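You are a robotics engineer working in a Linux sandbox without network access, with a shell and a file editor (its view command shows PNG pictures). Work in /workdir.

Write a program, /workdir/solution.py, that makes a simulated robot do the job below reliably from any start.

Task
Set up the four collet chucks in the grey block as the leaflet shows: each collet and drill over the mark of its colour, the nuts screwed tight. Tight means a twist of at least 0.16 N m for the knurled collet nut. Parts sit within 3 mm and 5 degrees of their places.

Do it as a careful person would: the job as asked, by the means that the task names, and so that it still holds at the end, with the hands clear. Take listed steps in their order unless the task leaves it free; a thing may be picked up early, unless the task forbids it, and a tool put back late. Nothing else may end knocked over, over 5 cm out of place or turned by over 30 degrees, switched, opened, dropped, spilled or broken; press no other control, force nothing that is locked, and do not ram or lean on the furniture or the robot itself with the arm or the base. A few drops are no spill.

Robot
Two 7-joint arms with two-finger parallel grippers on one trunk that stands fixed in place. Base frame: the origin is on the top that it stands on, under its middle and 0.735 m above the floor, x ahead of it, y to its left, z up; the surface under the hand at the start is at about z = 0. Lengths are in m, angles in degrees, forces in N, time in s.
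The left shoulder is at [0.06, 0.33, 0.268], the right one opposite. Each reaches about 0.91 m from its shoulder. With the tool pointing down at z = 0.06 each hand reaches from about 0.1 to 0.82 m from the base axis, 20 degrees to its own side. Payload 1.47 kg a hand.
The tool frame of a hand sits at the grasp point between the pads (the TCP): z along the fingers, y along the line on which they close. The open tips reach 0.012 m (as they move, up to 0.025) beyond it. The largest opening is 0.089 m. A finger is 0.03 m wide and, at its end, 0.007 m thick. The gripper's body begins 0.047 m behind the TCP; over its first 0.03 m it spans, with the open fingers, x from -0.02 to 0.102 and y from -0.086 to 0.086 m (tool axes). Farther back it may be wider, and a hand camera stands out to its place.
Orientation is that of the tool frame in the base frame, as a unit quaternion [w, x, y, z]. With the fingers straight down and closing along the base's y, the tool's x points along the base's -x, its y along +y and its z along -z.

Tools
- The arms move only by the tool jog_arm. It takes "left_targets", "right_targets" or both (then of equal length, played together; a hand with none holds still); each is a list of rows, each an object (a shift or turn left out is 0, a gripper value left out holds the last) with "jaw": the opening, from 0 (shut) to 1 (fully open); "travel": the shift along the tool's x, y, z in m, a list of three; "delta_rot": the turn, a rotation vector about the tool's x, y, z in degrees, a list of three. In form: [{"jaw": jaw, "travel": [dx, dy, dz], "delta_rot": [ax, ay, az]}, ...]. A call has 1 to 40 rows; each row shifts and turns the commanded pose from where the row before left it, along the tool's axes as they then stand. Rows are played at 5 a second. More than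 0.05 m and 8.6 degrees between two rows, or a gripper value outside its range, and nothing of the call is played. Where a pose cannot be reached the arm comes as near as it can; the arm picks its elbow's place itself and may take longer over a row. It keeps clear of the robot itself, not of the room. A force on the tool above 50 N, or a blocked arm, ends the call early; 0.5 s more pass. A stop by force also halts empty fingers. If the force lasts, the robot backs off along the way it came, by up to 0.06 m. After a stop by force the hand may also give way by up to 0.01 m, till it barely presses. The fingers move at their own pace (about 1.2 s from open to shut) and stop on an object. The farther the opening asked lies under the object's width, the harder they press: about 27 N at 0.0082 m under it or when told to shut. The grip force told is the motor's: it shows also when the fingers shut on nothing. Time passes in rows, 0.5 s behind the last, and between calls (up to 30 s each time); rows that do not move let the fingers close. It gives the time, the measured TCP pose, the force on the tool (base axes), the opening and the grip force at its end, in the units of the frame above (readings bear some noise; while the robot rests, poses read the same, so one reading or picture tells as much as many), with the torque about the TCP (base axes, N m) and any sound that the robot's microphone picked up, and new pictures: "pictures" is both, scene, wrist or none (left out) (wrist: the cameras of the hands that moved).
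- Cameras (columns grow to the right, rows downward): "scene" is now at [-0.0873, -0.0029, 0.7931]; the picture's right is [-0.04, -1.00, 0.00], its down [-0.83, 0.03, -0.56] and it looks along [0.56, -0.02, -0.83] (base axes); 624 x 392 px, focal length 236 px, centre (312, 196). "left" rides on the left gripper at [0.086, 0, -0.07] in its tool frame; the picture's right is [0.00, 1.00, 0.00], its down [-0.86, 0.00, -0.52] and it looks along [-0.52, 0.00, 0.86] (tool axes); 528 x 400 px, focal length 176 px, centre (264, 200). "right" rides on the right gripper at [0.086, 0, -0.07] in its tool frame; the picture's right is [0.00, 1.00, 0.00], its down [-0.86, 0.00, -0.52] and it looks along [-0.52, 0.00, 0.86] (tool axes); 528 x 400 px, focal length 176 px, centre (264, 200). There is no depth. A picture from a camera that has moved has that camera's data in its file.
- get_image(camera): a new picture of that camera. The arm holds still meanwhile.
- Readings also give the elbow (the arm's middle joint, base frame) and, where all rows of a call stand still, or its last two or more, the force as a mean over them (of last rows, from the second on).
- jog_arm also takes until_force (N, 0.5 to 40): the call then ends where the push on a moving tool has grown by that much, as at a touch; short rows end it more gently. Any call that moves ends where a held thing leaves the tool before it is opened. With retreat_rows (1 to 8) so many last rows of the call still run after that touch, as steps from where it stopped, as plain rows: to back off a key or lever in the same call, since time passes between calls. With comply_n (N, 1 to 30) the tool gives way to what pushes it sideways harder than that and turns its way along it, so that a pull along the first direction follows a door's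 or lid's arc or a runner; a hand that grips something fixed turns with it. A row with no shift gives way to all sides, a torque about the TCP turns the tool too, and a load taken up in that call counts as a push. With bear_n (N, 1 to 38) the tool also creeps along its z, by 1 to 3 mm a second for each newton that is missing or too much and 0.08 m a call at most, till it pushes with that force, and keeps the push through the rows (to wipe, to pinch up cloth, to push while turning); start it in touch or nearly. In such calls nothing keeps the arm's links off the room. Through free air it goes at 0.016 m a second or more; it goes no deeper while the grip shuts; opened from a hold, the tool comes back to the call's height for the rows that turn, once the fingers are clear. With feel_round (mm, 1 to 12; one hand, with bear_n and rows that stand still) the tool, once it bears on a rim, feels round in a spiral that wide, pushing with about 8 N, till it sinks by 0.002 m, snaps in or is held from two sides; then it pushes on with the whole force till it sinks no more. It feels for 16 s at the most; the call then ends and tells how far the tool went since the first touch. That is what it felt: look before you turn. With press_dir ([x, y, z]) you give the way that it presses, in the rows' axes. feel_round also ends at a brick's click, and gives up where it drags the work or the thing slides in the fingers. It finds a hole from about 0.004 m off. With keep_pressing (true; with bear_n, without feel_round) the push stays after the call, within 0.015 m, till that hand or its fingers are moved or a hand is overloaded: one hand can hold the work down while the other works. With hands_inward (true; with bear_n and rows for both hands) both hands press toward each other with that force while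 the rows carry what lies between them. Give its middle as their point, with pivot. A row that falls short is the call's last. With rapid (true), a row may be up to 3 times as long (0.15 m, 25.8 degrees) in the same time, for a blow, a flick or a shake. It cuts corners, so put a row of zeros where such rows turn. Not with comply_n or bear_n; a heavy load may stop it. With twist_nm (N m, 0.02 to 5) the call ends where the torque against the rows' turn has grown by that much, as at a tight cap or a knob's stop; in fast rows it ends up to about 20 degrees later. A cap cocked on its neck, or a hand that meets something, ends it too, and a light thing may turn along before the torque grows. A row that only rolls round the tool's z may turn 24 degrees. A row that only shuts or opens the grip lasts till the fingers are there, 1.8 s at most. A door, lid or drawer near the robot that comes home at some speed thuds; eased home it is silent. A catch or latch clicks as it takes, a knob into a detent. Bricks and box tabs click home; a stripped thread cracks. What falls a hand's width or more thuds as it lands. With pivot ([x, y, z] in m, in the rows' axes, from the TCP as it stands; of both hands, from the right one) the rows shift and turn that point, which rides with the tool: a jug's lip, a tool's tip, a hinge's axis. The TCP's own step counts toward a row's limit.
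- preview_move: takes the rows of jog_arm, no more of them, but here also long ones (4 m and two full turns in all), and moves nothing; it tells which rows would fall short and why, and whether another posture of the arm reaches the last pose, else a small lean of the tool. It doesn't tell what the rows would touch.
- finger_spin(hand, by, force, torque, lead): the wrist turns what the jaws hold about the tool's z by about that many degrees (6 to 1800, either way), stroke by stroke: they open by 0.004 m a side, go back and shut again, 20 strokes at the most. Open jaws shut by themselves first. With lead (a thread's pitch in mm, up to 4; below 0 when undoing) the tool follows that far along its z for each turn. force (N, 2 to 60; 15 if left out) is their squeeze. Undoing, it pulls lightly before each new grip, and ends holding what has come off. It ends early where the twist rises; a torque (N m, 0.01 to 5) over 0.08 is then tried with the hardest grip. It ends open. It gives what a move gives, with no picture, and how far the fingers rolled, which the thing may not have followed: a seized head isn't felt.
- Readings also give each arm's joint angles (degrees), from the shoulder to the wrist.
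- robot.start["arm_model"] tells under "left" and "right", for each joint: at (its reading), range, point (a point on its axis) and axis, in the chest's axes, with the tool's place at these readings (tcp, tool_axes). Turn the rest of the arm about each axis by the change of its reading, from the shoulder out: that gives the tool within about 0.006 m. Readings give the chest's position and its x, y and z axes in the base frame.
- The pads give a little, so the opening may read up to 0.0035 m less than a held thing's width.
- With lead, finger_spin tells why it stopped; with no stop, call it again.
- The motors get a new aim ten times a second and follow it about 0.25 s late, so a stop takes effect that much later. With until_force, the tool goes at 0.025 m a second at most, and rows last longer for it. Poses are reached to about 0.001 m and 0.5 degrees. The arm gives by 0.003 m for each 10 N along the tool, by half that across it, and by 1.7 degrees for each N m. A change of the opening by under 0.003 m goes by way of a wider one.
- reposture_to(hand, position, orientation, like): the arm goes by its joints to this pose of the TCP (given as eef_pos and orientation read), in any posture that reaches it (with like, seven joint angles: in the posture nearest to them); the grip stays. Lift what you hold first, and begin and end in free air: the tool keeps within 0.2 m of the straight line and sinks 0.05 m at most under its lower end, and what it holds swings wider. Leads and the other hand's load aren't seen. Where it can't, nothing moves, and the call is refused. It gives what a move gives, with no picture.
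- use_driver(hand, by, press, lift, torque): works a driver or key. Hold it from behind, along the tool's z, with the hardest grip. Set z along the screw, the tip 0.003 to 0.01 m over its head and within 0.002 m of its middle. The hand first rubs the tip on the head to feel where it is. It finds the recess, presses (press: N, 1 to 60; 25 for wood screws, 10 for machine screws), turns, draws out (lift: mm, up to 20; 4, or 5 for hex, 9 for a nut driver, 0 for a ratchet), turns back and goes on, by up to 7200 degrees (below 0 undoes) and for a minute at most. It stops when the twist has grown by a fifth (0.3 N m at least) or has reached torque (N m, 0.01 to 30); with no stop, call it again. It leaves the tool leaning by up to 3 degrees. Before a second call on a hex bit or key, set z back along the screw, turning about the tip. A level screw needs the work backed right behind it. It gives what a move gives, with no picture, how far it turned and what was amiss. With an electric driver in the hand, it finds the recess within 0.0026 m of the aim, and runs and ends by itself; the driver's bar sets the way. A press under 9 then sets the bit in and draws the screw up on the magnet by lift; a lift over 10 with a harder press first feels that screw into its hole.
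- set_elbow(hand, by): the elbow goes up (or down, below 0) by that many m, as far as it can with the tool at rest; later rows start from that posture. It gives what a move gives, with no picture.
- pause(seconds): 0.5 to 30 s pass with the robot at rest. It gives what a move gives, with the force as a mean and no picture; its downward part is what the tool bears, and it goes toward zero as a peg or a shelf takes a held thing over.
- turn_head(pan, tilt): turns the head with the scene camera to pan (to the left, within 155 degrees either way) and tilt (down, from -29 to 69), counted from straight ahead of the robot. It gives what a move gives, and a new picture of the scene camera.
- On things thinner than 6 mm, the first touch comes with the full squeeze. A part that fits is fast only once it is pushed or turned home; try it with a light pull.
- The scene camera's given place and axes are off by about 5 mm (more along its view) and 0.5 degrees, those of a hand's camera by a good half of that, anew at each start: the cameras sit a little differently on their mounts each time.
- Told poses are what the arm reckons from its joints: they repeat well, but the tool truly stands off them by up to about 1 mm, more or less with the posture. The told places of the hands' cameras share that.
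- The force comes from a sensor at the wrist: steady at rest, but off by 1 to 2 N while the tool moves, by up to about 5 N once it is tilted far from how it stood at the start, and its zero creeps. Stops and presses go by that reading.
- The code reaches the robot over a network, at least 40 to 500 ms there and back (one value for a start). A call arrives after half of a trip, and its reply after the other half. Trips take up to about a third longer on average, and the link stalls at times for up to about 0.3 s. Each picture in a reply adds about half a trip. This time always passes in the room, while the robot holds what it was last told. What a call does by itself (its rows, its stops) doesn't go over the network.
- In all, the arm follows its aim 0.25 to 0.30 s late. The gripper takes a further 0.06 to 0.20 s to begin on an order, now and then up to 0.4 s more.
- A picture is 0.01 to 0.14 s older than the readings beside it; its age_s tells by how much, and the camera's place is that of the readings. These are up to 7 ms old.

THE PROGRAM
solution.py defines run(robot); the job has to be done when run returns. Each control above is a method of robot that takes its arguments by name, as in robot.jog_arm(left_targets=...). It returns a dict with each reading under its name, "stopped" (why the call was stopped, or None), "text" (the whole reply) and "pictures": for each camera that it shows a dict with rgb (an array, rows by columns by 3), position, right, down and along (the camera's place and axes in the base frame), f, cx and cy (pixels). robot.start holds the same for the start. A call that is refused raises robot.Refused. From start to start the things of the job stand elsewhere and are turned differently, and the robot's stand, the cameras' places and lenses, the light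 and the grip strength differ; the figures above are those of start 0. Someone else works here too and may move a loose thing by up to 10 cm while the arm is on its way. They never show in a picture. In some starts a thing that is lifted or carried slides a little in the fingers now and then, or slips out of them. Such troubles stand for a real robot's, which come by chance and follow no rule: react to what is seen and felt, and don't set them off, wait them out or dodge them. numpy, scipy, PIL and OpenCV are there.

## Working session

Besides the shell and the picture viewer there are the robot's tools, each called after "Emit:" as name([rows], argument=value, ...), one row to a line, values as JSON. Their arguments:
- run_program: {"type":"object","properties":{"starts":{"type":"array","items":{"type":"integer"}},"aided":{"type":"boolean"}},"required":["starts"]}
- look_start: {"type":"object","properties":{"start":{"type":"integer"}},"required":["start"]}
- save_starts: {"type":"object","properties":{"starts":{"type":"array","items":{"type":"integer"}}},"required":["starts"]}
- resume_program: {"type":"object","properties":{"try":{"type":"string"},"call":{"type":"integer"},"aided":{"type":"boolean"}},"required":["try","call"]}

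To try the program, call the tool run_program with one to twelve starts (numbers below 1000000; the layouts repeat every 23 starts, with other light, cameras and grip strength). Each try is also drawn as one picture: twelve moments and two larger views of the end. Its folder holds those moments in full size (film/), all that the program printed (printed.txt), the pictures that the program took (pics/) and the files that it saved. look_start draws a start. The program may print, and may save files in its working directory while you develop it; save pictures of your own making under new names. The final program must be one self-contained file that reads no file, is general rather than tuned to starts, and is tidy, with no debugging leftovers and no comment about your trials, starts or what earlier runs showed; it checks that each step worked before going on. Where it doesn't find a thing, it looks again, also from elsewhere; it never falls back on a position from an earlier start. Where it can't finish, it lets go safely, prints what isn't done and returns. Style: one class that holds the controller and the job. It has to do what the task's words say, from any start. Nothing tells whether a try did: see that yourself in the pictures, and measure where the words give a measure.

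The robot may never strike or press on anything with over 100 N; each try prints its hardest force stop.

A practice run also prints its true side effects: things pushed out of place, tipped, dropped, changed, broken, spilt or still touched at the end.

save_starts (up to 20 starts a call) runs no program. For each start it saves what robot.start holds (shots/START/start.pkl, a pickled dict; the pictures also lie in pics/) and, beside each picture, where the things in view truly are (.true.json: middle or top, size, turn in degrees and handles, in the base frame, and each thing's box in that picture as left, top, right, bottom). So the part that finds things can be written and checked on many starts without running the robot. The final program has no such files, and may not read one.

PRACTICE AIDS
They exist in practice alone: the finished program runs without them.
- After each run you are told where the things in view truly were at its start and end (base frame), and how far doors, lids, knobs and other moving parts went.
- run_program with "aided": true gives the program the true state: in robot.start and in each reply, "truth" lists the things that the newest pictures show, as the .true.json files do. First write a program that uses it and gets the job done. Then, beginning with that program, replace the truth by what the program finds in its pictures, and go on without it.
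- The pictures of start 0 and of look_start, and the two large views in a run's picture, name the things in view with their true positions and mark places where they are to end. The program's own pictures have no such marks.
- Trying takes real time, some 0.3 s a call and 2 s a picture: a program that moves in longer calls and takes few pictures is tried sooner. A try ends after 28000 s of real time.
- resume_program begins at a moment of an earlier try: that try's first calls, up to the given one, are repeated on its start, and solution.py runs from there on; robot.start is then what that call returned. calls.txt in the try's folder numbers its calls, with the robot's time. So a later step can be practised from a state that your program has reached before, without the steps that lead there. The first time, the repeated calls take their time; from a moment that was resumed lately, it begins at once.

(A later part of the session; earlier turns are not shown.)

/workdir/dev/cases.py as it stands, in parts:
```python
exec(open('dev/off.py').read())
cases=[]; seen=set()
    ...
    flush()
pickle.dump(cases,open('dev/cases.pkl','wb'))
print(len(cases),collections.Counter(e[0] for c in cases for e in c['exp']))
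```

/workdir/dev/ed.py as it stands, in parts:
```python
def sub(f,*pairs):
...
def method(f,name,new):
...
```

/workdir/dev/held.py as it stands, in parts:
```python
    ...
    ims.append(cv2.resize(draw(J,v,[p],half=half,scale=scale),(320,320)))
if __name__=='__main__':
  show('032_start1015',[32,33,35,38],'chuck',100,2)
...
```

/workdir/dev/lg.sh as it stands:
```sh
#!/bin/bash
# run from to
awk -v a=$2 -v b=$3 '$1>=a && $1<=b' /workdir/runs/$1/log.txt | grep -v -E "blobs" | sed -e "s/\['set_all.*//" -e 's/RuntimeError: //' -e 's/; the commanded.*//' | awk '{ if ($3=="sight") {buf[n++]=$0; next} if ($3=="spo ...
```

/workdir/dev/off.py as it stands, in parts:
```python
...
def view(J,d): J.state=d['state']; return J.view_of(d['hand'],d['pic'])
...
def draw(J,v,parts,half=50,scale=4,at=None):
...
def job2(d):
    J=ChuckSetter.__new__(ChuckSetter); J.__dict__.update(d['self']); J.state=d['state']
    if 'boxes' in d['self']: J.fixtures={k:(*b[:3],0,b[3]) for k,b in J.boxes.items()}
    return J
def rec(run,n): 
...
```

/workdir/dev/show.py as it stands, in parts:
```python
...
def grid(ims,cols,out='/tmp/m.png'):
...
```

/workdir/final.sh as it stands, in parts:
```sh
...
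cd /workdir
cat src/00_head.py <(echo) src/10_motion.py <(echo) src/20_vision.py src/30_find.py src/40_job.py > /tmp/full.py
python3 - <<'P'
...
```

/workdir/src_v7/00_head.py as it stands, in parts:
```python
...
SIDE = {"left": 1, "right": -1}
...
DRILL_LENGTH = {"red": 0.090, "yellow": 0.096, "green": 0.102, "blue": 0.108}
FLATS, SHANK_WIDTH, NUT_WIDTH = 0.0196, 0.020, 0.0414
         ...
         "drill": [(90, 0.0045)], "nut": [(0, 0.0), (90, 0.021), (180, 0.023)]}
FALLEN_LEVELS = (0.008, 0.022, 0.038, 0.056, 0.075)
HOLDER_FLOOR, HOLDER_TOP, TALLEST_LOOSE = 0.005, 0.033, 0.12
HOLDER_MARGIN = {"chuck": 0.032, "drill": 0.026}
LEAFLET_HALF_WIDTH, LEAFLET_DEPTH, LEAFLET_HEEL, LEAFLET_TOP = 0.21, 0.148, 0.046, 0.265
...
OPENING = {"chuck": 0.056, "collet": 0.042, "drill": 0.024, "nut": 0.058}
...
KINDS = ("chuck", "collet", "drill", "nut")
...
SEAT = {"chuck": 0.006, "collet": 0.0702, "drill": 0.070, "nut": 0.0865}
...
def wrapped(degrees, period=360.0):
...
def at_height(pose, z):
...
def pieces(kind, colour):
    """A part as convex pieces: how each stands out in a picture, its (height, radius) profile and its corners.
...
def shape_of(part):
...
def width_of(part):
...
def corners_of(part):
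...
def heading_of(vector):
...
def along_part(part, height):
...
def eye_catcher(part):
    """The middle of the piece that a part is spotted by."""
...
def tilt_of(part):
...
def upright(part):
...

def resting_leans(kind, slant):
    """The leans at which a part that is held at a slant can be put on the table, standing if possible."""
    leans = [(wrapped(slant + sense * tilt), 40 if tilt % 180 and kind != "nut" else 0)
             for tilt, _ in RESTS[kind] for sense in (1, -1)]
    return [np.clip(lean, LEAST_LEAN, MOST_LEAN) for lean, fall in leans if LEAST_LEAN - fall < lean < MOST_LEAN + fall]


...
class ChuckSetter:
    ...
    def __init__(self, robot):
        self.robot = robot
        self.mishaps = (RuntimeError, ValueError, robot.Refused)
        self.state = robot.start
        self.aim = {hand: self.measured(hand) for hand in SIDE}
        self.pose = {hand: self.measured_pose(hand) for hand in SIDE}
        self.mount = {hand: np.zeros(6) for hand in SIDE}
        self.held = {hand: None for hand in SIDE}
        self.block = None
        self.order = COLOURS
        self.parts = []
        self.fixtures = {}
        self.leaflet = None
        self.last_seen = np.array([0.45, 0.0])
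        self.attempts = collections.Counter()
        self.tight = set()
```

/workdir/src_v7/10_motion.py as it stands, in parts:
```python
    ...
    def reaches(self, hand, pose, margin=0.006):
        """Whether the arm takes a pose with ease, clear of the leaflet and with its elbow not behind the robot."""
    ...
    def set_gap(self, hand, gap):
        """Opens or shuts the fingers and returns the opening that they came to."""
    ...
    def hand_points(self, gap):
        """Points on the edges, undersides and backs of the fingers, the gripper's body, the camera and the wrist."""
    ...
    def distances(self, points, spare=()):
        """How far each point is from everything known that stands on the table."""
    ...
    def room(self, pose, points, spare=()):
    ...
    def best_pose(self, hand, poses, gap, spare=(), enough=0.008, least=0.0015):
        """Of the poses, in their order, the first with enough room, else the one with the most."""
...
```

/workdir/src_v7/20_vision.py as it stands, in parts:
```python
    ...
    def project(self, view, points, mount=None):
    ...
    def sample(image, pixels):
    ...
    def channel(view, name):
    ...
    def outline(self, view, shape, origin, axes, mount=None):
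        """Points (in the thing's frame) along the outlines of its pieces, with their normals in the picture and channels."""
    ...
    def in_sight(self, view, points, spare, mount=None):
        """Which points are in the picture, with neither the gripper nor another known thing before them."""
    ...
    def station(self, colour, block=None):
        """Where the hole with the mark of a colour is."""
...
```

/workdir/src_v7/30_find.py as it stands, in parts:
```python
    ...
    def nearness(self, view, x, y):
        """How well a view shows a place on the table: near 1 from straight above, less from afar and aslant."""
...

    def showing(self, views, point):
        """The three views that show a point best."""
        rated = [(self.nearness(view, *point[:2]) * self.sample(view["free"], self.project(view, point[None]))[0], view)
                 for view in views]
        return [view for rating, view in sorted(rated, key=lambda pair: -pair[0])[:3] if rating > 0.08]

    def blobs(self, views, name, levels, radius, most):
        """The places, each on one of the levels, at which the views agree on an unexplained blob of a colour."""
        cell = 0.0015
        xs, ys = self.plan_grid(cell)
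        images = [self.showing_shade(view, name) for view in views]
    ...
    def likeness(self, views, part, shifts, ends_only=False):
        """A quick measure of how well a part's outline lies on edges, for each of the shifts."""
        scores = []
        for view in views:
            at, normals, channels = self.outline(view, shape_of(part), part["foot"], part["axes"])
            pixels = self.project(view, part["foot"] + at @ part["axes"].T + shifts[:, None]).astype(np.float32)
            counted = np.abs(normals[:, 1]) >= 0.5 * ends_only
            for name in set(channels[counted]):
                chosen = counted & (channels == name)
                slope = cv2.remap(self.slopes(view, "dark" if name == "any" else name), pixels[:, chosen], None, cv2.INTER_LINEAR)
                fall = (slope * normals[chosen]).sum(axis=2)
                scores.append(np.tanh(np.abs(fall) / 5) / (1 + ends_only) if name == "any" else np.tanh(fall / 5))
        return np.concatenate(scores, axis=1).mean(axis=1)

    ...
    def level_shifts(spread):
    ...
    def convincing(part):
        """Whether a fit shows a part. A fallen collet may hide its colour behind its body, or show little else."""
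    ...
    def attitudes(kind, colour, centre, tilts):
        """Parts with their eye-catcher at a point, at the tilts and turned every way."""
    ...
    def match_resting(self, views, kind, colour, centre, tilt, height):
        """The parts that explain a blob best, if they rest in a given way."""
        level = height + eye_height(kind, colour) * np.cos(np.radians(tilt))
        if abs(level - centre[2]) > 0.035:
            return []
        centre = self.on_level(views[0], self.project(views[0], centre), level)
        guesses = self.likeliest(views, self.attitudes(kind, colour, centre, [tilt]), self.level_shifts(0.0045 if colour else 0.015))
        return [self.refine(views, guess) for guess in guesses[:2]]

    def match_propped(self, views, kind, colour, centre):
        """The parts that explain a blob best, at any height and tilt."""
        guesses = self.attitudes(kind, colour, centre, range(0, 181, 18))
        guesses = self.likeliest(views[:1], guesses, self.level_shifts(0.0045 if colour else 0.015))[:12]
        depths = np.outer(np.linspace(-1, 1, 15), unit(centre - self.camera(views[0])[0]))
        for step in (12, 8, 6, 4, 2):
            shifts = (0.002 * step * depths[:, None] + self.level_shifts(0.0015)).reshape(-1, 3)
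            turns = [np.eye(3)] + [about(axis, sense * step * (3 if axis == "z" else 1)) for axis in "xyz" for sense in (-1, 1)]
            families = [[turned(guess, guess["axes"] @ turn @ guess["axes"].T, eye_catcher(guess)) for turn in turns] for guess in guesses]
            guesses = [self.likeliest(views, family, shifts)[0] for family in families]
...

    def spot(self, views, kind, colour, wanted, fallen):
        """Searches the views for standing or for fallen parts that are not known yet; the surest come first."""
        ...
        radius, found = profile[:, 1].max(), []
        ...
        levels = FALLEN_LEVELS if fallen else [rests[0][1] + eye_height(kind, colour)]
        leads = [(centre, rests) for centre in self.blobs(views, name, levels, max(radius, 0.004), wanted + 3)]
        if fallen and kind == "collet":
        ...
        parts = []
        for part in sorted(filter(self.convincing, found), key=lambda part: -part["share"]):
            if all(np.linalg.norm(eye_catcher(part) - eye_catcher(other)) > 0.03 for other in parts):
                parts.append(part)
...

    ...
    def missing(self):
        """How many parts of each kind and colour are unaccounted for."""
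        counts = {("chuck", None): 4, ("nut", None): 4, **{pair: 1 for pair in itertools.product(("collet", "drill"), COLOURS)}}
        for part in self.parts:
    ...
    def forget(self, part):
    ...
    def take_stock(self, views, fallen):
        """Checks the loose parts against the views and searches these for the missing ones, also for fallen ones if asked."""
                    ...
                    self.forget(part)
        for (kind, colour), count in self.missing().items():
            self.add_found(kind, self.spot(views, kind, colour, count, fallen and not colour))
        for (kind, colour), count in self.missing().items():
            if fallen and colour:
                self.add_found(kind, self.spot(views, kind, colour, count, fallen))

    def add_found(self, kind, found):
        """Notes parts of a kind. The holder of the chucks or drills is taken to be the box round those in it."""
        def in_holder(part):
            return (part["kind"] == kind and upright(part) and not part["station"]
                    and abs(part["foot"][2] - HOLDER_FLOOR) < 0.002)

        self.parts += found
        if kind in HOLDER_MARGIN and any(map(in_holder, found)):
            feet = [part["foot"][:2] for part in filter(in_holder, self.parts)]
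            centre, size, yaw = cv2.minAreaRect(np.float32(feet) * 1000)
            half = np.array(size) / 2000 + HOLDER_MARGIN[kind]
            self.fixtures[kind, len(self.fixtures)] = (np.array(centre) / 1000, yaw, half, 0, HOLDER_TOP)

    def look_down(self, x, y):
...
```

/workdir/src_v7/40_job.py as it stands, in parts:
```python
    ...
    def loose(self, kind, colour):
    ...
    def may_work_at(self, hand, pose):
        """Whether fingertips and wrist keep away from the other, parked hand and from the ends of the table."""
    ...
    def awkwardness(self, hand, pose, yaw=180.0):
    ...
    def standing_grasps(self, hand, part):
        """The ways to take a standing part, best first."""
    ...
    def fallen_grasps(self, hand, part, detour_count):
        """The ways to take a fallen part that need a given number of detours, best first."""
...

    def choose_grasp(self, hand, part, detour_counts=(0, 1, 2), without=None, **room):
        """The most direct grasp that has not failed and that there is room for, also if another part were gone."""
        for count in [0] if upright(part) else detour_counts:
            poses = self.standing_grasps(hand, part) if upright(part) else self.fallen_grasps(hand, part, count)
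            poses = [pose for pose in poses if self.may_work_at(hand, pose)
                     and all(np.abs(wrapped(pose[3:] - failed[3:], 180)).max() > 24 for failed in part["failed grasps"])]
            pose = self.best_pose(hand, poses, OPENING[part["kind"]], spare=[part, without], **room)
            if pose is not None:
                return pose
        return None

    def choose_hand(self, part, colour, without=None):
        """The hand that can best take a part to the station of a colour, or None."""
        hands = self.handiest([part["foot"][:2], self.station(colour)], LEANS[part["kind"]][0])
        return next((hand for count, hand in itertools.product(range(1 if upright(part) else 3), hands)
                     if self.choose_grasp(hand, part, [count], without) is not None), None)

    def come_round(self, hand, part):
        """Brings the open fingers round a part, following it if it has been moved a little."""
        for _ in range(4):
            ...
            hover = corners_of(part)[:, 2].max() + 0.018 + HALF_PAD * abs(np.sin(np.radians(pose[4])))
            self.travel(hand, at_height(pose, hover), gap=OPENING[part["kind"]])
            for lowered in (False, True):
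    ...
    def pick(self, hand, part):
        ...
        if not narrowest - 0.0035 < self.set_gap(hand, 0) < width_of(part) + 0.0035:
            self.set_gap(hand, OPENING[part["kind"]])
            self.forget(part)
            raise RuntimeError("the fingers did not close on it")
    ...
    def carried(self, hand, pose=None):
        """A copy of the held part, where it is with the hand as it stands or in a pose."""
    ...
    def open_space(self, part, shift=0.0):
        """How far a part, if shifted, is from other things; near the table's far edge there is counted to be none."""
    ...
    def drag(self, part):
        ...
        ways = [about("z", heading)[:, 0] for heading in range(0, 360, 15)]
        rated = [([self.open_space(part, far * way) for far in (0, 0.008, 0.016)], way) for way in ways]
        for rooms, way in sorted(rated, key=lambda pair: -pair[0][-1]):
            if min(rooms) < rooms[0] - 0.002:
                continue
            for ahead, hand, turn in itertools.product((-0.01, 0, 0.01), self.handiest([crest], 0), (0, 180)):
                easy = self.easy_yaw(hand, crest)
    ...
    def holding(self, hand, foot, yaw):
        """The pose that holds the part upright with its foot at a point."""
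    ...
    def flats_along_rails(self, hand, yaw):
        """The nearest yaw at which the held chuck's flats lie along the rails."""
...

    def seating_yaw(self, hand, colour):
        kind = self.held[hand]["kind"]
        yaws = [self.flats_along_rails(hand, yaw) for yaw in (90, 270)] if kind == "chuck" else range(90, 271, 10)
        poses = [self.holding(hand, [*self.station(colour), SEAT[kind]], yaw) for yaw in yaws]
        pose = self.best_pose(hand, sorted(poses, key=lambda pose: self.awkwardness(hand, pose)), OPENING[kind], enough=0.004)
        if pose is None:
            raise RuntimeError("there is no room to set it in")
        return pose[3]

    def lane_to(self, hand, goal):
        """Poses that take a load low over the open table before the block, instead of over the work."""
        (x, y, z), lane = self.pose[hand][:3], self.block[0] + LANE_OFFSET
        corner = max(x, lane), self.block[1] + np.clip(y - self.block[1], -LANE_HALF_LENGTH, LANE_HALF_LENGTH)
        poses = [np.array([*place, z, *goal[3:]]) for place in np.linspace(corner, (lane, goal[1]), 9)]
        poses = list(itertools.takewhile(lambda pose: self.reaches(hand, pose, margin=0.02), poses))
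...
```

```bash
cd /workdir && python3 - <<'E'
exec(open('dev/ed.py').read())
sub('src/30_find.py',
("""            at, normals, channels = self.outline(view, shape_of(part), part["foot"], part["axes"])
            pixels = self.project(view, part["foot"] + at @ part["axes"].T + shifts[:, None]).astype(np.float32)
""","""            outline = self.outline(view, shape_of(part), part["foot"], part["axes"])
            at, normals, channels = (array[::1 + len(shifts) // 800] for array in outline)
            pixels = self.project(view, part["foot"] + at @ part["axes"].T + shifts[:, None]).astype(np.float32)
"""),
("""        \"\"\"The parts that explain a blob best, if they rest in a given way.\"\"\"
""","""        \"\"\"The parts that explain a blob best, if they rest in a given way. Shadows draw a dark blob far aside.\"\"\"
"""),
("        if abs(level - centre[2]) > 0.035:\n","        if colour and abs(level - centre[2]) > 0.035:\n"),
("self.attitudes(kind, colour, centre, [tilt]), self.level_shifts(0.0045 if colour else 0.015))","self.attitudes(kind, colour, centre, [tilt]), self.level_shifts(BLOB_ERROR[kind]))"),
("guesses, self.level_shifts(0.0045 if colour else 0.015))[:12]","guesses, self.level_shifts(BLOB_ERROR[kind]))[:12]"),
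("max(radius, 0.004), wanted + 3)]","max(radius, 0.004), 2 * wanted + 2)]"),
("""counts = {("chuck", None): 4, ("nut", None): 4,""","""counts = {("nut", None): 4, ("chuck", None): 4,"""),
("""        for (kind, colour), count in self.missing().items():
            self.add_found(kind, self.spot(views, kind, colour, count, fallen and not colour))
        for (kind, colour), count in self.missing().items():
            if fallen and colour:
                self.add_found(kind, self.spot(views, kind, colour, count, fallen))
""","""        for (kind, colour), count in self.missing().items():
            if colour or not fallen:
                self.add_found(kind, self.spot(views, kind, colour, count, False))
        for (kind, colour), count in self.missing().items():
            self.add_found(kind, self.spot(views, kind, colour, count, fallen))
"""))
sub('src/00_head.py',("FALLEN_LEVELS = (0.008, 0.022, 0.038, 0.056, 0.075)\n","FALLEN_LEVELS = (0.008, 0.022, 0.038, 0.056, 0.075)\nBLOB_ERROR = {\"chuck\": 0.033, \"collet\": 0.0045, \"drill\": 0.0045, \"nut\": 0.018}\n"))
E
cat > dev/ev.py <<'E'
import os
os.environ['OMP_NUM_THREADS']=os.environ['OPENBLAS_NUM_THREADS']='1'
exec(open('dev/off.py').read())
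cv2.setNumThreads(1)
cases=pickle.load(open('dev/cases.pkl','rb'))
LEN=lambda k,c:{'chuck':.086,'collet':.035,'nut':.023}.get(k) or DRILL_LENGTH[c]
def load(i):
    c=cases[i]; V=[]
    for n in c['ns']:
        d,J,v=rec(c['run'],n); V.append(v)
    J.parts=[dict(p) for p in c['parts']]; J.held={h:None for h in SIDE}
    for p in J.parts: p.setdefault('station',None)
    need=collections.Counter((k,cc) for k,cc,_,_ in c['exp'])
    J.note=lambda *a:None
    return c,J,V,need
def one(i):
    c,J,V,need=load(i); n0=len(J.parts); t=time.process_time()
    def missing():
        m=dict(need)
        for p in J.parts[n0:]: m[p['kind'],p['colour']]-=1
        return {k:m[k] for k in sorted(m,key=lambda k:('nut','chuck','collet','drill').index(k[0])) if m[k]>0}
    J.missing=missing; J.sight=lambda *a:True
    J.take_stock(V,True); out=[]; new=J.parts[n0:]
    for k,cc,pos,tilt in c['exp']:
        m=[p for p in new if p['kind']==k and p['colour']==cc]
        if not m: out.append('MISS %s %s %s/%d seen%d'%(k,cc,pos,tilt,len(J.showing(V,pos)))); continue
        p=min(m,key=lambda p:np.linalg.norm(along_part(p,LEN(k,cc)/2)-pos)); e=np.linalg.norm(along_part(p,LEN(k,cc)/2)-pos)*1000
        out.append('%s %s/%d e%.0f t%.0f s%.2f n%d'%('ok' if e<5 and abs(tilt_of(p)-tilt)<10 else 'BAD',k,tilt,e,tilt_of(p),p['share'],p['count']))
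    return '%d %s %.0fs'%(i,'; '.join(out),time.process_time()-t)
if __name__=='__main__' and len(sys.argv)>1:
    import multiprocessing as mp
    ids=[i for i,c in enumerate(cases) if any(e[0] in sys.argv[1:] for e in c['exp']) or str(i) in sys.argv[1:]]
    with mp.Pool(2) as P:
        for r in P.imap(one,ids): print(r,flush=True)
E
timeout 570 python3 dev/ev.py 9 10 12 24 26 33 43 44 48 59 63 72 74 76 77 79 87 101 109 110 117 118 122 132 133 136 137 176 177 178 179 180 181 182
```

```text
9 ok chuck/58 e2 t57 s0.74 n110 33s
10 MISS chuck None [ 0.33 -0.39  0.05]/69 seen0; MISS chuck None [ 0.27 -0.34  0.02]/90 seen1 35s
12 ok chuck/90 e1 t89 s0.89 n91 30s
24 BAD chuck/38 e345 t0 s0.44 n60; MISS nut None [ 0.49 -0.07  0.01]/0 seen3 40s
26 ok chuck/69 e1 t69 s0.74 n146 23s
33 ok chuck/90 e1 t90 s0.86 n90 26s
43 ok chuck/90 e1 t89 s0.59 n114 37s
44 ok chuck/69 e0 t68 s0.74 n130 23s
48 ok chuck/16 e1 t16 s0.82 n145 14s
59 ok chuck/41 e1 t40 s0.73 n116; MISS nut None [ 0.48 -0.07  0.01]/0 seen3 18s
63 ok chuck/90 e1 t89 s0.78 n104; ok nut/0 e2 t0 s0.85 n66 36s
72 ok chuck/90 e1 t89 s0.71 n87 26s
74 ok chuck/90 e1 t90 s0.58 n86; ok nut/0 e1 t0 s0.70 n62 38s
76 ok chuck/69 e1 t69 s0.76 n130 26s
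77 ok chuck/101 e2 t100 s0.69 n116; ok collet/82 e4 t88 s0.73 n50 29s
79 ok chuck/90 e1 t90 s0.90 n63 19s
87 ok nut/180 e1 t180 s0.80 n76 11s
101 ok chuck/90 e0 t89 s0.72 n126; ok nut/0 e1 t0 s0.84 n85 35s
109 ok nut/91 e1 t90 s0.86 n63 13s
110 ok chuck/75 e1 t73 s0.73 n128 22s
117 ok chuck/0 e1 t0 s0.73 n91; ok chuck/82 e2 t81 s0.65 n108 48s
118 ok chuck/58 e2 t61 s0.51 n93 27s
122 ok chuck/90 e1 t90 s0.69 n111; ok nut/0 e1 t0 s0.76 n71; ok nut/0 e0 t0 s0.89 n78 41s
132 ok nut/180 e1 t180 s0.73 n63 9s
133 ok nut/90 e0 t90 s0.92 n44 9s
136 ok chuck/73 e2 t72 s0.74 n128 38s
137 ok chuck/115 e2 t115 s0.86 n132 37s
176 ok chuck/0 e0 t0 s0.77 n129; ok chuck/0 e1 t0 s0.84 n144 55s
177 ok chuck/0 e0 t0 s0.75 n125 32s
178 BAD chuck/0 e494 t91 s0.45 n36; ok collet/0 e1 t0 s0.95 n56 30s
179 ok chuck/0 e1 t0 s0.85 n140; ok chuck/90 e2 t91 s0.77 n82 60s
180 ok chuck/90 e2 t90 s0.76 n94 35s
181 ok chuck/90 e2 t90 s0.76 n70; ok nut/180 e2 t180 s0.62 n49 39s
182 ok chuck/90 e2 t90 s0.75 n70; ok nut/90 e2 t90 s0.95 n63 39s
```

```bash
cd /workdir && cat > /tmp/a.py <<'E'
import sys; A=sys.argv[1:]; sys.argv=sys.argv[:1]
exec(open('dev/ev.py').read())
ims=[]
for i in map(int,A):
    c,J,V,need=load(i); k,cc,pos,tilt=c['exp'][0]
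    name,profile,_=pieces(k,cc)[0]
    J.note=lambda *a:print(*a)
    b=J.blobs(V,name,FALLEN_LEVELS,max(profile[:,1].max(),.004),5); print(pos,np.round(np.array(b)*1000).tolist())
    for v in (J.showing(V,pos)+V)[:3]:
        im=draw(J,v,[],at=pos,half=80,scale=3); c0=J.project(v,pos).round()
        for j,p in enumerate(b): cv2.putText(im,str(j),tuple(((J.project(v,p)-c0+80)*3).astype(int).tolist()),0,.6,(255,0,255),2)
        ims.append(im)
grid(ims,3)
E
cp /tmp/a.py dev/evshow.py; python3 dev/evshow.py 24
```

```text
blobs dark [0.33, 0.29, 0.2, 0.13, 0.13]
[ 0.49 -0.09  0.04] [[475.0, -103.0, 8.0], [331.0, 239.0, 8.0], [398.0, -127.0, 8.0], [409.0, -220.0, 8.0], [415.0, 74.0, 56.0]]
```

View /tmp/m.png

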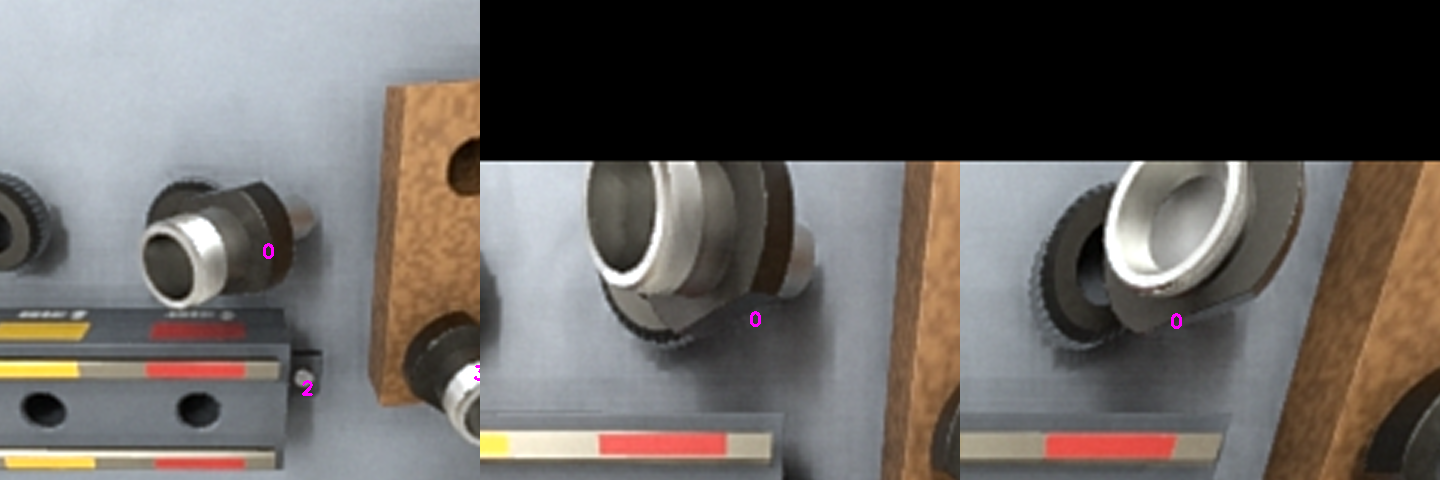

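```bash
cd /workdir && python3 - <<'E'
exec(open('dev/ed.py').read())
method('src/30_find.py','showing','''
    def showing(self, views, point):
        """The three views that show a point and its surroundings best."""
        def rating(view):
            around = point + 0.03 * np.array([(0, 0, 0), (1, 0, 0), (-1, 0, 0), (0, 1, 0), (0, -1, 0), (0, 0, 1)])
            free = self.sample(view["free"], self.project(view, around))
            return self.nearness(view, *point[:2]) * free[0] * (0.25 + 0.75 * free.min())

        return [view for view in sorted(views, key=rating, reverse=True)[:3] if rating(view) > 0.05]
''')
sub('src/30_find.py',
("""        for part in sorted(filter(self.convincing, found), key=lambda part: -part["share"]):
""","""        found = [part for part in found if self.convincing(part) and (colour or part["share"] > 0.5)]
        for part in sorted(found, key=lambda part: -part["share"]):
"""))
sub('src/00_head.py',
('''def resting_leans(''','''def least_opening(part, pose):
    """The opening with which the fingers just get round a part."""
    on_shank = part["kind"] == "chuck" and (pose[:3] - eye_catcher(part)) @ part["axes"][:, 2] < 0
    return (SHANK_WIDTH if on_shank else width_of(part)) + 0.007


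def resting_leans('''))
method('src/40_job.py','choose_grasp','''
    def choose_grasp(self, hand, part, detour_counts=(0, 1, 2), without=None, **room):
        """The most direct grasp that has not failed and that there is room for, also if another part were gone."""
        for count in [0] if upright(part) else detour_counts:
            poses = self.standing_grasps(hand, part) if upright(part) else self.fallen_grasps(hand, part, count)
            poses = [pose for pose in poses if self.may_work_at(hand, pose)
                     and all(np.abs(wrapped(pose[3:] - failed[3:], 180)).max() > 24 for failed in part["failed grasps"])]
            for gap in sorted({OPENING[part["kind"]], *(least_opening(part, pose) for pose in poses)}, reverse=True):
                fitting = [pose for pose in poses if least_opening(part, pose) <= gap]
                pose = self.best_pose(hand, fitting, gap, spare=[part, without], **room)
                if pose is not None:
                    return pose
        return None

    def opening_at(self, pose, part):
        """The usual opening for a part if there is room for it, else the least."""
        usual = OPENING[part["kind"]]
        return usual if self.room(pose, self.hand_points(usual), [part]) > 0.0015 else least_opening(part, pose)
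''')
sub('src/40_job.py',
("""at_height(pose, hover), gap=OPENING[part["kind"]])""","""at_height(pose, hover), gap=self.opening_at(pose, part))"""),
("""            self.set_gap(hand, OPENING[part["kind"]])
            self.forget(part)""","""            self.set_gap(hand, self.opening_at(self.pose[hand], part))
            self.forget(part)"""),
("""        self.set_gap(hand, OPENING[part["kind"]])
        self.held[hand] = None""","""        self.set_gap(hand, self.opening_at(self.pose[hand], part))
        self.held[hand] = None"""),
("""        rated = [([self.open_space(part, far * way) for far in (0, 0.008, 0.016)], way) for way in ways]
        for rooms, way in sorted(rated, key=lambda pair: -pair[0][-1]):
            if min(rooms) < rooms[0] - 0.002:
                continue
""","""        for way in sorted(ways, key=lambda way: -self.open_space(part, 0.016 * way)):
            rooms = np.array([self.distances(corners_of(part) + far * way, [part]) for far in (0, 0.008, 0.016)])
            if (rooms < np.minimum(rooms[0] - 0.002, 0.001)).any():
                continue
"""))
method('src/40_job.py','seating_yaw','''
    def seating_yaw(self, hand, colour):
        part = self.held[hand]
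        yaws = [self.flats_along_rails(hand, yaw) for yaw in (90, 270)] if part["kind"] == "chuck" else range(90, 271, 10)
        poses = [self.holding(hand, [*self.station(colour), SEAT[part["kind"]]], yaw) for yaw in yaws]
        poses.sort(key=lambda pose: self.awkwardness(hand, pose))
        for gap in (OPENING[part["kind"]], least_opening(self.carried(hand), self.pose[hand])):
            pose = self.best_pose(hand, poses, gap, enough=0.004)
            if pose is not None:
                return pose[3]
        if part["stood at"] is not None:
            part["failed grasps"].append(part["stood at"])
        raise RuntimeError("there is no room to set it in")
''')
E
cat > /tmp/a.py <<'E'
exec(open('dev/off.py').read())
d,J,v=rec('039_start1015',45)
J.__dict__.update(pickle.load(open('runs/039_start1015/s0159.pkl','rb')))
p=J.loose('chuck','red')[0]; print(p['foot'],p['axes'][:,2],J.fixtures)
for h in SIDE:
  for c in (0,1,2):
    t=time.time(); g=J.choose_grasp(h,p,[c]); print(h,c,None if g is None else (g,J.opening_at(g,p)),time.time()-t)
# late chuck
d,J,v=rec('039_start1015',199); J.__dict__.update(pickle.load(open('runs/039_start1015/s0777.pkl','rb')))
p=J.loose('chuck','red')[0]; print(p['foot'],heading_of(p['axes'][:,0]))
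for col in ('red',):
  for lean in (0,-12,-35):
    print(lean,[(y,int(J.room(np.array([*J.station(col),0.066,y,lean]),J.hand_points(.038))*1000),J.reaches('right',np.array([*J.station(col),0.066,y,lean]))*1) for y in range(60,320,15)])
E
python3 /tmp/a.py | sed 's/np.int64//g'
```

```text
[ 0.48 -0.15  0.02] [-0.11  0.99 -0.01] {'block': (array([0.41, 0.04]), np.float64(-0.2257173072672974), (0.037, 0.152), 0, 0.0515), 'lugs': (array([0.41, 0.04]), np.float64(-0.2257173072672974), (0.013, 0.172), 0, 0.012), ('chuck', 2): (array([ 0.46, -0.2 ]), 35.89990234375, array([0.09, 0.06]), 0, 0.033), ('drill', 3): (array([0.37, 0.37]), 0.0, array([0.03, 0.03]), 0, 0.033), ('drill', 4): (array([0.37, 0.4 ]), 97.49684143066406, array([0.06, 0.03]), 0, 0.033), ('drill', 5): (array([0.37, 0.38]), 7.21290922164917, array([0.03, 0.08]), 0, 0.033), ('drill', 6): (array([0.37, 0.38]), 7.21290922164917, array([0.03, 0.08]), 0, 0.033), ('chuck', 7): (array([ 0.47, -0.27]), 169.76161193847656, array([0.07, 0.03]), 0, 0.033)}
left 0 None 0.015424013137817383
left 1 None 0.563880205154419
left 2 None 0.005800485610961914
right 0 None 0.028427839279174805
right 1 None 1.0259032249450684
right 2 None 0.0050122737884521484
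[ 0.52 -0.02 -0.  ] -68.35279942406704
0 [(60, 14, (0)), (75, 12, (1)), (90, 14, (1)), (105, 12, (1)), (120, 14, (1)), (135, 14, (1)), (150, 10, (1)), (165, 9, (1)), (180, 0, (1)), (195, 9, (1)), (210, 8, (1)), (225, 13, (1)), (240, 12, (1)), (255, 0, (1)), (270, -1, (1)), (285, 0, (1)), (300, 12, (1)), (315, 13, (1))]
-12 [(60, 11, (0)), (75, 11, (1)), (90, 11, (1)), (105, 11, (1)), (120, 11, (1)), (135, 11, (1)), (150, 11, (1)), (165, 11, (1)), (180, 5, (1)), (195, -2, (1)), (210, 7, (1)), (225, -2, (1)), (240, 6, (1)), (255, 10, (1)), (270, 8, (1)), (285, 10, (1)), (300, 6, (1)), (315, -2, (1))]
-35 [(60, 6, 0), (75, 6, (1)), (90, 6, (1)), (105, 6, (1)), (120, 6, (1)), (135, 6, (1)), (150, 6, (1)), (165, 6, (1)), (180, 6, (1)), (195, -3, (1)), (210, -3, (1)), (225, -3, (1)), (240, -2, (1)), (255, -4, (1)), (270, -6, (1)), (285, -3, (1)), (300, -3, (1)), (315, -3, (1))]
```

```bash
cd /workdir && python3 - <<'E'
exec(open('dev/ed.py').read())
method('src/30_find.py','add_found','''
    def add_found(self, kind, found):
        """Notes parts of a kind. The holder of the chucks or drills is a box round its holes, which lie symmetrically."""
        self.parts += found
        self.holes[kind] += [part["foot"][:2] for part in found
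                             if kind in HOLDER_MARGIN and upright(part) and abs(part["foot"][2] - HOLDER_FLOOR) < 0.002]
        if self.holes[kind]:
            holes = np.float32(self.holes[kind]) * 1000
            mirrored = 2 * np.float32(cv2.minEnclosingCircle(holes)[0]) - holes
            centre, size, yaw = cv2.minAreaRect(np.concatenate([holes, mirrored]))
            half = np.array(size) / 2000 + HOLDER_MARGIN[kind]
            self.fixtures[kind + " holder"] = (np.array(centre) / 1000, yaw, half, 0, HOLDER_TOP)
''')
sub('src/00_head.py',("        self.fixtures = {}\n","        self.fixtures = {}\n        self.holes = collections.defaultdict(list)\n"))
sub('dev/off.py',("J.__dict__.update(d['self']); J.state","J.holes=collections.defaultdict(list); J.__dict__.update(d['self']); J.state"))
E
cat > /tmp/a.py <<'E'
exec(open('dev/off.py').read())
V=[]
for n in range(1,24):
    d,J,v=rec('039_start1015',n)
    if d['tag']=='look_down': V.append(v)
print([(t['name'],t['centre'],t['size'],t['yaw']) for t in d['truth'] if t['name'].split()[-1] not in KINDS])
t=time.time(); J.take_stock(V,False); print(J.missing(),J.fixtures,time.time()-t); F=J.fixtures
d,J,v=rec('039_start1015',45)
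J.__dict__.update(pickle.load(open('runs/039_start1015/s0159.pkl','rb'))); J.fixtures=F
p=J.loose('chuck','red')[0]; print(p['foot'],p['axes'][:,2])
for h in SIDE:
  for c in (0,1,2):
    t=time.time(); g=J.choose_grasp(h,p,[c]); print(h,c,None if g is None else (g,J.opening_at(g,p)),time.time()-t)
for g in J.fallen_grasps('right',p,1)[:12]: print(g*[1000,1000,1000,1,1],least_opening(p,g),J.room(g,J.hand_points(least_opening(p,g)),[p])*1000)
E
python3 /tmp/a.py | sed 's/np.int64//g'
```

```text
[]
{} {'block': (array([0.41, 0.04]), np.float64(-0.2257173072672974), (0.037, 0.152), 0, 0.0515), 'lugs': (array([0.41, 0.04]), np.float64(-0.2257173072672974), (0.013, 0.172), 0, 0.012), 'chuck holder': (array([ 0.48, -0.23]), 79.44432067871094, array([0.07, 0.07]), 0, 0.033), 'drill holder': (array([0.37, 0.38]), 7.302089691162109, array([0.03, 0.08]), 0, 0.033)} 15.904711961746216
[ 0.48 -0.15  0.02] [-0.11  0.99 -0.01]
left 0 None 0.014511346817016602
left 1 (array([ 0.48, -0.13,  0.01, 96.23,  0.  ]), 0.027) 0.4568326473236084
left 2 None 0.005305767059326172
right 0 None 0.026830673217773438
right 1 (array([ 0.48, -0.13,  0.01, 96.23,  0.  ]), 0.027) 0.6633572578430176
right 2 None 0.0061833858489990234
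[470.41 -76.52  11.5   96.23   0.  ] 0.038 -11.065345791392959
[ 475.98 -127.45   12.08   96.23    0.  ] 0.027 3.8551016172685415
[470.41 -76.52  11.5  276.23   0.  ] 0.038 -11.065345791392959
[ 475.98 -127.45   12.08  276.23    0.  ] 0.027 3.8551016172685415
[470.29 -75.34  12.27  96.23  -3.  ] 0.038 -11.149936750583983
[ 475.97 -127.41   12.86   96.23   -3.  ] 0.027 3.0300942291270982
[470.44 -76.76  11.95  96.23   3.  ] 0.038 -11.194041352648478
[ 476.07 -128.34   12.54   96.23    3.  ] 0.027 2.878384225954628
[470.44 -76.76  11.95 276.23  -3.  ] 0.038 -11.194041352648478
[ 476.07 -128.34   12.54  276.23   -3.  ] 0.027 2.8783842259546
[470.29 -75.34  12.27 276.23   3.  ] 0.038 -11.149936750583983
[ 475.97 -127.41   12.86  276.23    3.  ] 0.027 3.030094229127097
```

```bash
cd /workdir && dev/lg.sh 039_start1015 410 590 190 | grep -v -E "spot chuck|leaflet" ; echo; grep -n TROUBLE runs/039_start1017/log.txt | cut -c1-100; grep -B14 "TROUBLE" runs/039_start1017/log.txt | cut -c1-170
```

```text
 411 1050.3 held nut [-0.04, 1.44, 0.0, 0.0, -0.0, 0.0] 0.9
 413 1060.5 lowered nut blue [0.0, 0.0] 0 85.7 [-0.5, 1.4, 0.3]
 415 1063.1 == bring nut green v117
 420 1072.1 sight nut None [0.3, 0.4, -0.2] 0.93 106.0 1.0 err [0.2, 0.5, -1.3] tilt 0 yaw -39.0
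 420 1072.1 sight nut None [2.4, -0.6, -0.0] 0.42 56.0 1.0 err [2.3, -0.4, -1.1] tilt 0 yaw -39.0
 423 1076.0 sight nut None [-0.4, 0.3, -0.1] 0.8 100.0 1.0 err [-0.2, 0.7, -1.4] tilt 0 yaw -39.0
 423 1076.0 sight nut None [8.6, 0.4, -0.0] 0.42 65.0 1.0 err [8.8, 0.9, -1.3] tilt 0 yaw -39.0
 426 1081.3 picked nut left [555.0, 107.0, 9.0, 170.0, -27.0] slant -27.13 42.1 [21.0, 49.4, 1.0, 68.9, 4.5, 88.3, 10.5]
 427 1081.3    > jog_arm stopped in row 12 (left hand): the held thing left the tool
 427 1084.4 TROUBLE stopped in row 12 (left hand): the held thing left the tool
 428 1085.8 == recovered v119
 447 1115.7 spot nut None [(0.62, 49), (0.59, 39), (0.42, 25), (0.33, 20)]
 447 1115.7 stock 37.5 {} [('chuck', None, [477.0, -147.0, 19.0], [-0.11, 0.99, -0.01]), ('nut', None, [494.0, -6.0, 23.0], [0.0, 0.0, -1.0])]
 447 1115.7 == bring nut green v123
 455 1161.3 sight nut None [0.1, 0.0, 0.0] 0.71 74.0 1.0 err [1.5, -1.6, -0.5] tilt 180 yaw 29.0
 455 1161.3 sight nut None [-1.8, -0.0, 0.1] 0.6 49.0 1.0 err [-0.5, -1.7, -0.5] tilt 180 yaw 29.0
 457 1164.2 sight nut None [-15.4, -4.4, 0.0] 0.46 19.0 1.0 err [-13.9, -6.0, -0.5] tilt 180 yaw 29.0
 457 1164.2 sight nut None [12.6, -0.2, -0.1] 0.67 26.0 1.0 err [14.1, -1.8, -0.6] tilt 180 yaw 29.0
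 458 1166.2 TROUBLE there is no room to take it 
 459 1168.7 == recovered v125
 475 1191.9 spot nut None [(0.64, 51), (0.54, 36), (0.43, 23), (0.37, 23)]
 475 1191.9 stock 12.01 {} [('chuck', None, [477.0, -147.0, 19.0], [-0.11, 0.99, -0.01]), ('nut', None, [494.0, -6.0, 23.0], [0.0, -0.0, -1.0])]
 475 1191.9 == bring nut green v129
 483 1221.2 sight nut None [0.4, 0.1, -0.0] 0.63 66.0 1.0 err [1.9, -1.7, -0.6] tilt 180 yaw 29.0
 483 1221.2 sight nut None [-1.1, 0.2, 0.1] 0.55 46.0 1.0 err [0.4, -1.6, -0.5] tilt 180 yaw 29.0
 486 1225.1 sight nut None [-14.5, 2.8, 0.0] 0.63 26.0 1.0 err [-12.6, 1.1, -0.5] tilt 180 yaw 29.0
 486 1225.1 sight nut None [11.7, -0.3, -0.1] 0.67 26.0 1.0 err [13.6, -2.0, -0.6] tilt 180 yaw 29.0
 489 1229.9 sight nut None [-0.0, -1.9, -0.0] 0.21 27.0 1.0 err [-12.7, -0.8, -0.5] tilt 180 yaw 29.0
 489 1229.9 sight nut None [11.7, -1.9, 0.0] 0.57 59.0 1.0 err [-0.9, -0.8, -0.5] tilt 180 yaw 29.0
 493 1235.2 sight nut None [0.1, 0.3, 0.1] 0.56 58.0 1.0 err [-0.9, -0.5, -0.4] tilt 180 yaw 29.0
 493 1235.2 sight nut None [2.1, -1.1, -0.0] 0.7 86.0 1.0 err [1.2, -2.0, -0.5] tilt 180 yaw 29.0
 496 1239.2 sight nut None [0.2, 0.2, -0.0] 0.66 69.0 1.0 err [1.4, -1.7, -0.6] tilt 180 yaw 29.0
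 496 1239.2 sight nut None [-1.5, 0.3, 0.1] 0.57 47.0 1.0 err [-0.3, -1.7, -0.5] tilt 180 yaw 29.0
 498 1242.2 sight nut None [-16.9, 3.3, 0.0] 0.67 26.0 1.0 err [-15.6, 1.5, -0.6] tilt 180 yaw 29.0
 498 1242.2 sight nut None [11.1, -0.6, -0.1] 0.68 27.0 1.0 err [12.5, -2.3, -0.6] tilt 180 yaw 29.0
 499 1244.0 TROUBLE the fingers did not get round it 
 500 1246.4 == recovered v135
 510 1257.3 spot nut None [(0.75, 62), (0.42, 22), (0.39, 20), (0.34, 24), (0.3, 8), (0.25, 17)]
 510 1257.3 stock 12.94 {} [('chuck', None, [478.0, -147.0, 19.0], [-0.11, 0.99, -0.01]), ('nut', None, [494.0, -6.0, 23.0], [-0.0, -0.0, -1.0])]
 510 1257.3 == bring nut green v139
 515 1280.2 sight nut None [0.3, 0.1, -0.0] 0.68 71.0 1.0 err [1.7, -1.8, -0.6] tilt 180 yaw 29.0
 515 1280.2 sight nut None [-1.4, 0.2, 0.1] 0.54 44.0 1.0 err [0.1, -1.7, -0.5] tilt 180 yaw 29.0
 517 1283.1 sight nut None [-14.1, -4.6, 0.0] 0.46 19.0 1.0 err [-12.3, -6.4, -0.6] tilt 180 yaw 29.0
 517 1283.1 sight nut None [13.3, -0.4, -0.1] 0.69 27.0 1.0 err [15.0, -2.2, -0.7] tilt 180 yaw 29.0
 518 1285.0 TROUBLE there is no room to take it 
 519 1287.7 == recovered v141
 519 1287.7 == bring nut yellow v141
 523 1296.2 sight nut None [0.0, -0.1, -0.1] 0.76 87.0 1.0 err [1.3, -2.1, -0.8] tilt 0 yaw 8.0
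 523 1296.2 sight nut None [7.8, 0.7, 0.0] 0.35 49.0 1.0 err [9.1, -1.3, -0.7] tilt 0 yaw 8.0
 525 1299.1 sight nut None [-0.4, 0.1, -0.1] 0.75 95.0 1.0 err [0.9, -1.9, -0.9] tilt 0 yaw 8.0
 525 1299.1 sight nut None [7.8, -2.9, -0.0] 0.44 69.0 1.0 err [9.1, -5.0, -0.8] tilt 0 yaw 8.0
 528 1305.1 picked nut right [542.0, -7.0, 9.0, 170.0, -27.0] slant -26.96 40.3 [28.5, 52.1, -3.0, 64.9, 17.8, 85.7, 31.3]
 530 1308.7 held nut [0.02, 0.86, -0.0, 0.0, -0.0, 0.15] 0.95
 532 1318.2 lowered nut yellow [0.0, 0.0] 0 86.24 [0.1, 0.3, 0.7]
 550 1346.1 spot nut None [(0.77, 64), (0.43, 8), (0.42, 23), (0.41, 22), (0.35, 24)]
 550 1346.1 stock 11.31 {} [('chuck', None, [478.0, -147.0, 19.0], [-0.11, 0.99, -0.01]), ('nut', None, [494.0, -6.0, 23.0], [-0.0, -0.0, -1.0])]
 550 1346.1 == bring nut green v148
 558 1375.9 sight nut None [-0.4, -0.0, -0.1] 0.76 100.0 1.0 err [1.0, -1.9, -0.7] tilt 180 yaw 29.0
 558 1375.9 sight nut None [-2.2, 1.0, 0.0] 0.65 73.0 1.0 err [-0.8, -0.9, -0.5] tilt 180 yaw 29.0
 560 1378.8 sight nut None [-0.1, 0.2, -0.0] 0.67 60.0 1.0 err [0.9, -1.7, -0.7] tilt 180 yaw 29.0
 560 1378.8 sight nut None [-1.8, 1.0, 0.1] 0.51 45.0 1.0 err [-0.8, -0.9, -0.6] tilt 180 yaw 29.0
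 562 1383.0 picked nut right [494.0, -6.0, 13.0, 150.0, -36.0] slant 144.11 42.1 [22.8, 41.8, 1.4, 85.3, 28.1, 77.3, 41.9]
 562 1383.0 put down [546.0, -21.0, 21.0, 292.0, 54.0]
 578 1417.8 stock 0.79 {} [('chuck', None, [478.0, -147.0, 19.0], [-0.11, 0.99, -0.01]), ('nut', None, [555.0, -29.0, 20.0], [-0.4, 0.92, 0.0])]
 578 1417.8 == bring nut green v154
 584 1428.9 sight nut None [0.5, -0.3, -0.3] 0.89 57.0 1.0 err [1.6, -1.8, -1.0] tilt 90 yaw -157.0
 587 1433.4 sight nut None [-0.6, -0.0, 0.4] 0.89 80.0 1.0 err [1.0, -1.8, -0.6] tilt 90 yaw -157.0
 590 1438.0 picked nut right [551.0, -20.0, 20.0, 113.0, 51.0] slant -39.38 40.8 [57.7, 51.6, -10.7, 75.3, -36.5, 82.0, 130.6]

129: 314  521.5 TROUBLE RuntimeError: the fingers did not get round it ['set_all', 'bring', 'bring',
 291  491.5 lowered nut blue [0.0, 0.0] 0 86.6 [0.5, 0.2, 0.3]
 293  493.8 == bring nut green v068
 298  502.7 sight nut None [-0.2, 0.1, 0.0] 0.95 114.0 1.0 err [0.0, 1.3, -0.6] tilt 0 yaw 13.0
 298  502.7 sight nut None [1.3, 1.6, 0.0] 0.49 69.0 1.0 err [1.5, 2.7, -0.6] tilt 0 yaw 13.0
 300  505.2 sight nut None [0.4, 0.5, -0.1] 0.65 64.0 1.0 err [0.5, 1.8, -0.7] tilt 0 yaw 13.0
 300  505.2 sight nut None [1.1, 2.5, -0.1] 0.59 60.0 1.0 err [1.1, 3.8, -0.8] tilt 0 yaw 13.0
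 303  509.1 sight nut None [-1.9, -0.0, -0.0] 0.44 61.0 1.0 err [-0.8, 3.7, -0.8] tilt 0 yaw 13.0
 303  509.1 sight nut None [-1.5, -2.1, -0.1] 0.91 107.0 1.0 err [-0.4, 1.7, -0.9] tilt 0 yaw 13.0
 307  513.1 sight nut None [0.6, -0.2, 0.0] 0.97 115.0 1.0 err [0.2, 1.5, -0.9] tilt 0 yaw 13.0
 307  513.1 sight nut None [1.5, 1.5, 0.0] 0.49 68.0 1.0 err [1.0, 3.2, -0.9] tilt 0 yaw 13.0
 310  516.5 sight nut None [0.2, 0.3, -0.1] 0.68 67.0 1.0 err [0.4, 1.8, -0.9] tilt 0 yaw 13.0
 310  516.5 sight nut None [0.8, 2.3, -0.1] 0.59 60.0 1.0 err [1.0, 3.8, -1.0] tilt 0 yaw 13.0
 313  520.3 sight nut None [-1.6, -0.4, -0.1] 0.45 61.0 1.0 err [-0.6, 3.4, -1.0] tilt 0 yaw 13.0
 313  520.3 sight nut None [-1.2, -2.3, 0.0] 0.9 106.0 1.0 err [-0.2, 1.5, -1.0] tilt 0 yaw 13.0
 314  521.5 TROUBLE RuntimeError: the fingers did not get round it ['set_all', 'bring', 'bring', 'pick', 'pick', 'come_round']
```

```bash
cd /workdir && cat > /tmp/a.py <<'E'
exec(open('dev/off.py').read())
import random
R={0:[],180:[]}; ims={0:[],180:[]}
def ring(J,v,c,r):
    a=np.linspace(0,2*np.pi,36,endpoint=False); P=np.column_stack([c[0]+r*np.cos(a),c[1]+r*np.sin(a),0*a+0.023])
    ok=J.in_sight(v,P,None)
    return np.median(J.sample(-J.channel(v,'dark'),J.project(v,P))[ok]) if ok.sum()>20 else np.nan
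for run in sorted(os.listdir('runs')):
    if run<'020': continue
    fs=sorted(glob.glob('runs/%s/v*.pkl'%run))[:260]
    full=run in('024_start1','024_start5','024_start7','039_start1015','039_start1017')
    for f in fs[::1 if full else 5]:
        try: d=pickle.load(open(f,'rb'))
        except Exception: continue
        if d['tag'] not in('look_down','come_round') or 'self' not in d: continue
        J=job2(d); v=None
        for t in d['truth']:
            if t['name'].endswith('nut') and t['centre'][2]<.014 and t['tilt'] in(0,180):
                if t['tilt']==0 and full and random.random()<.7: continue
                v=v or view(J,d); c=np.array(t['centre'])
                if J.nearness(v,*c[:2])<.3: continue
                P=[p for p in J.parts if p['kind']=='nut' and np.hypot(*(p['foot']-c)[:2])<.02]
                if not J.in_sight(v,np.array([[c[0],c[1],.024]]),P)[0]: continue
                x=[ring(J,v,c,r) for r in(.007,.0135,.0182)]
                if np.isfinite(x).all():
                    R[t['tilt']].append(x)
                    ims[t['tilt']].append((x[1]/x[2],draw(J,v,[],at=c,half=30,scale=3)))
for k in R:
    a=np.array(R[k]); print(k,len(a))
    for n,q in(('mid/outer',a[:,1]/a[:,2]),('mid/inner',a[:,1]/a[:,0]),('both',a[:,1]**2/a[:,0]/a[:,2])): print('  ',n,np.percentile(q,[0,1,5,25,50,75,95,99,100]))
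o=[]
for k in ims:
    s=sorted(ims[k],key=lambda p:p[0]); o+=[s[int(q*(len(s)-1))][1] for q in(0,.005,.02,.1,.5,.9,.97,1)]
grid(o,8)
E
python3 /tmp/a.py
```

```text
0 942
   mid/outer [0.23 0.5  0.66 0.86 0.96 1.05 1.24 1.46 1.97]
   mid/inner [ 0.38  0.8   1.02  2.49  5.22 10.12 20.59 27.32 87.09]
   both [ 0.4   0.76  1.02  2.15  4.6   9.75 22.08 31.68 95.68]
180 104
   mid/outer [0.09 0.09 0.11 0.27 0.44 0.64 1.   1.   1.01]
   mid/inner [0.23 0.25 0.53 1.   1.18 1.72 2.95 4.61 5.47]
   both [0.05 0.05 0.07 0.31 0.59 1.   1.34 2.07 2.65]
```

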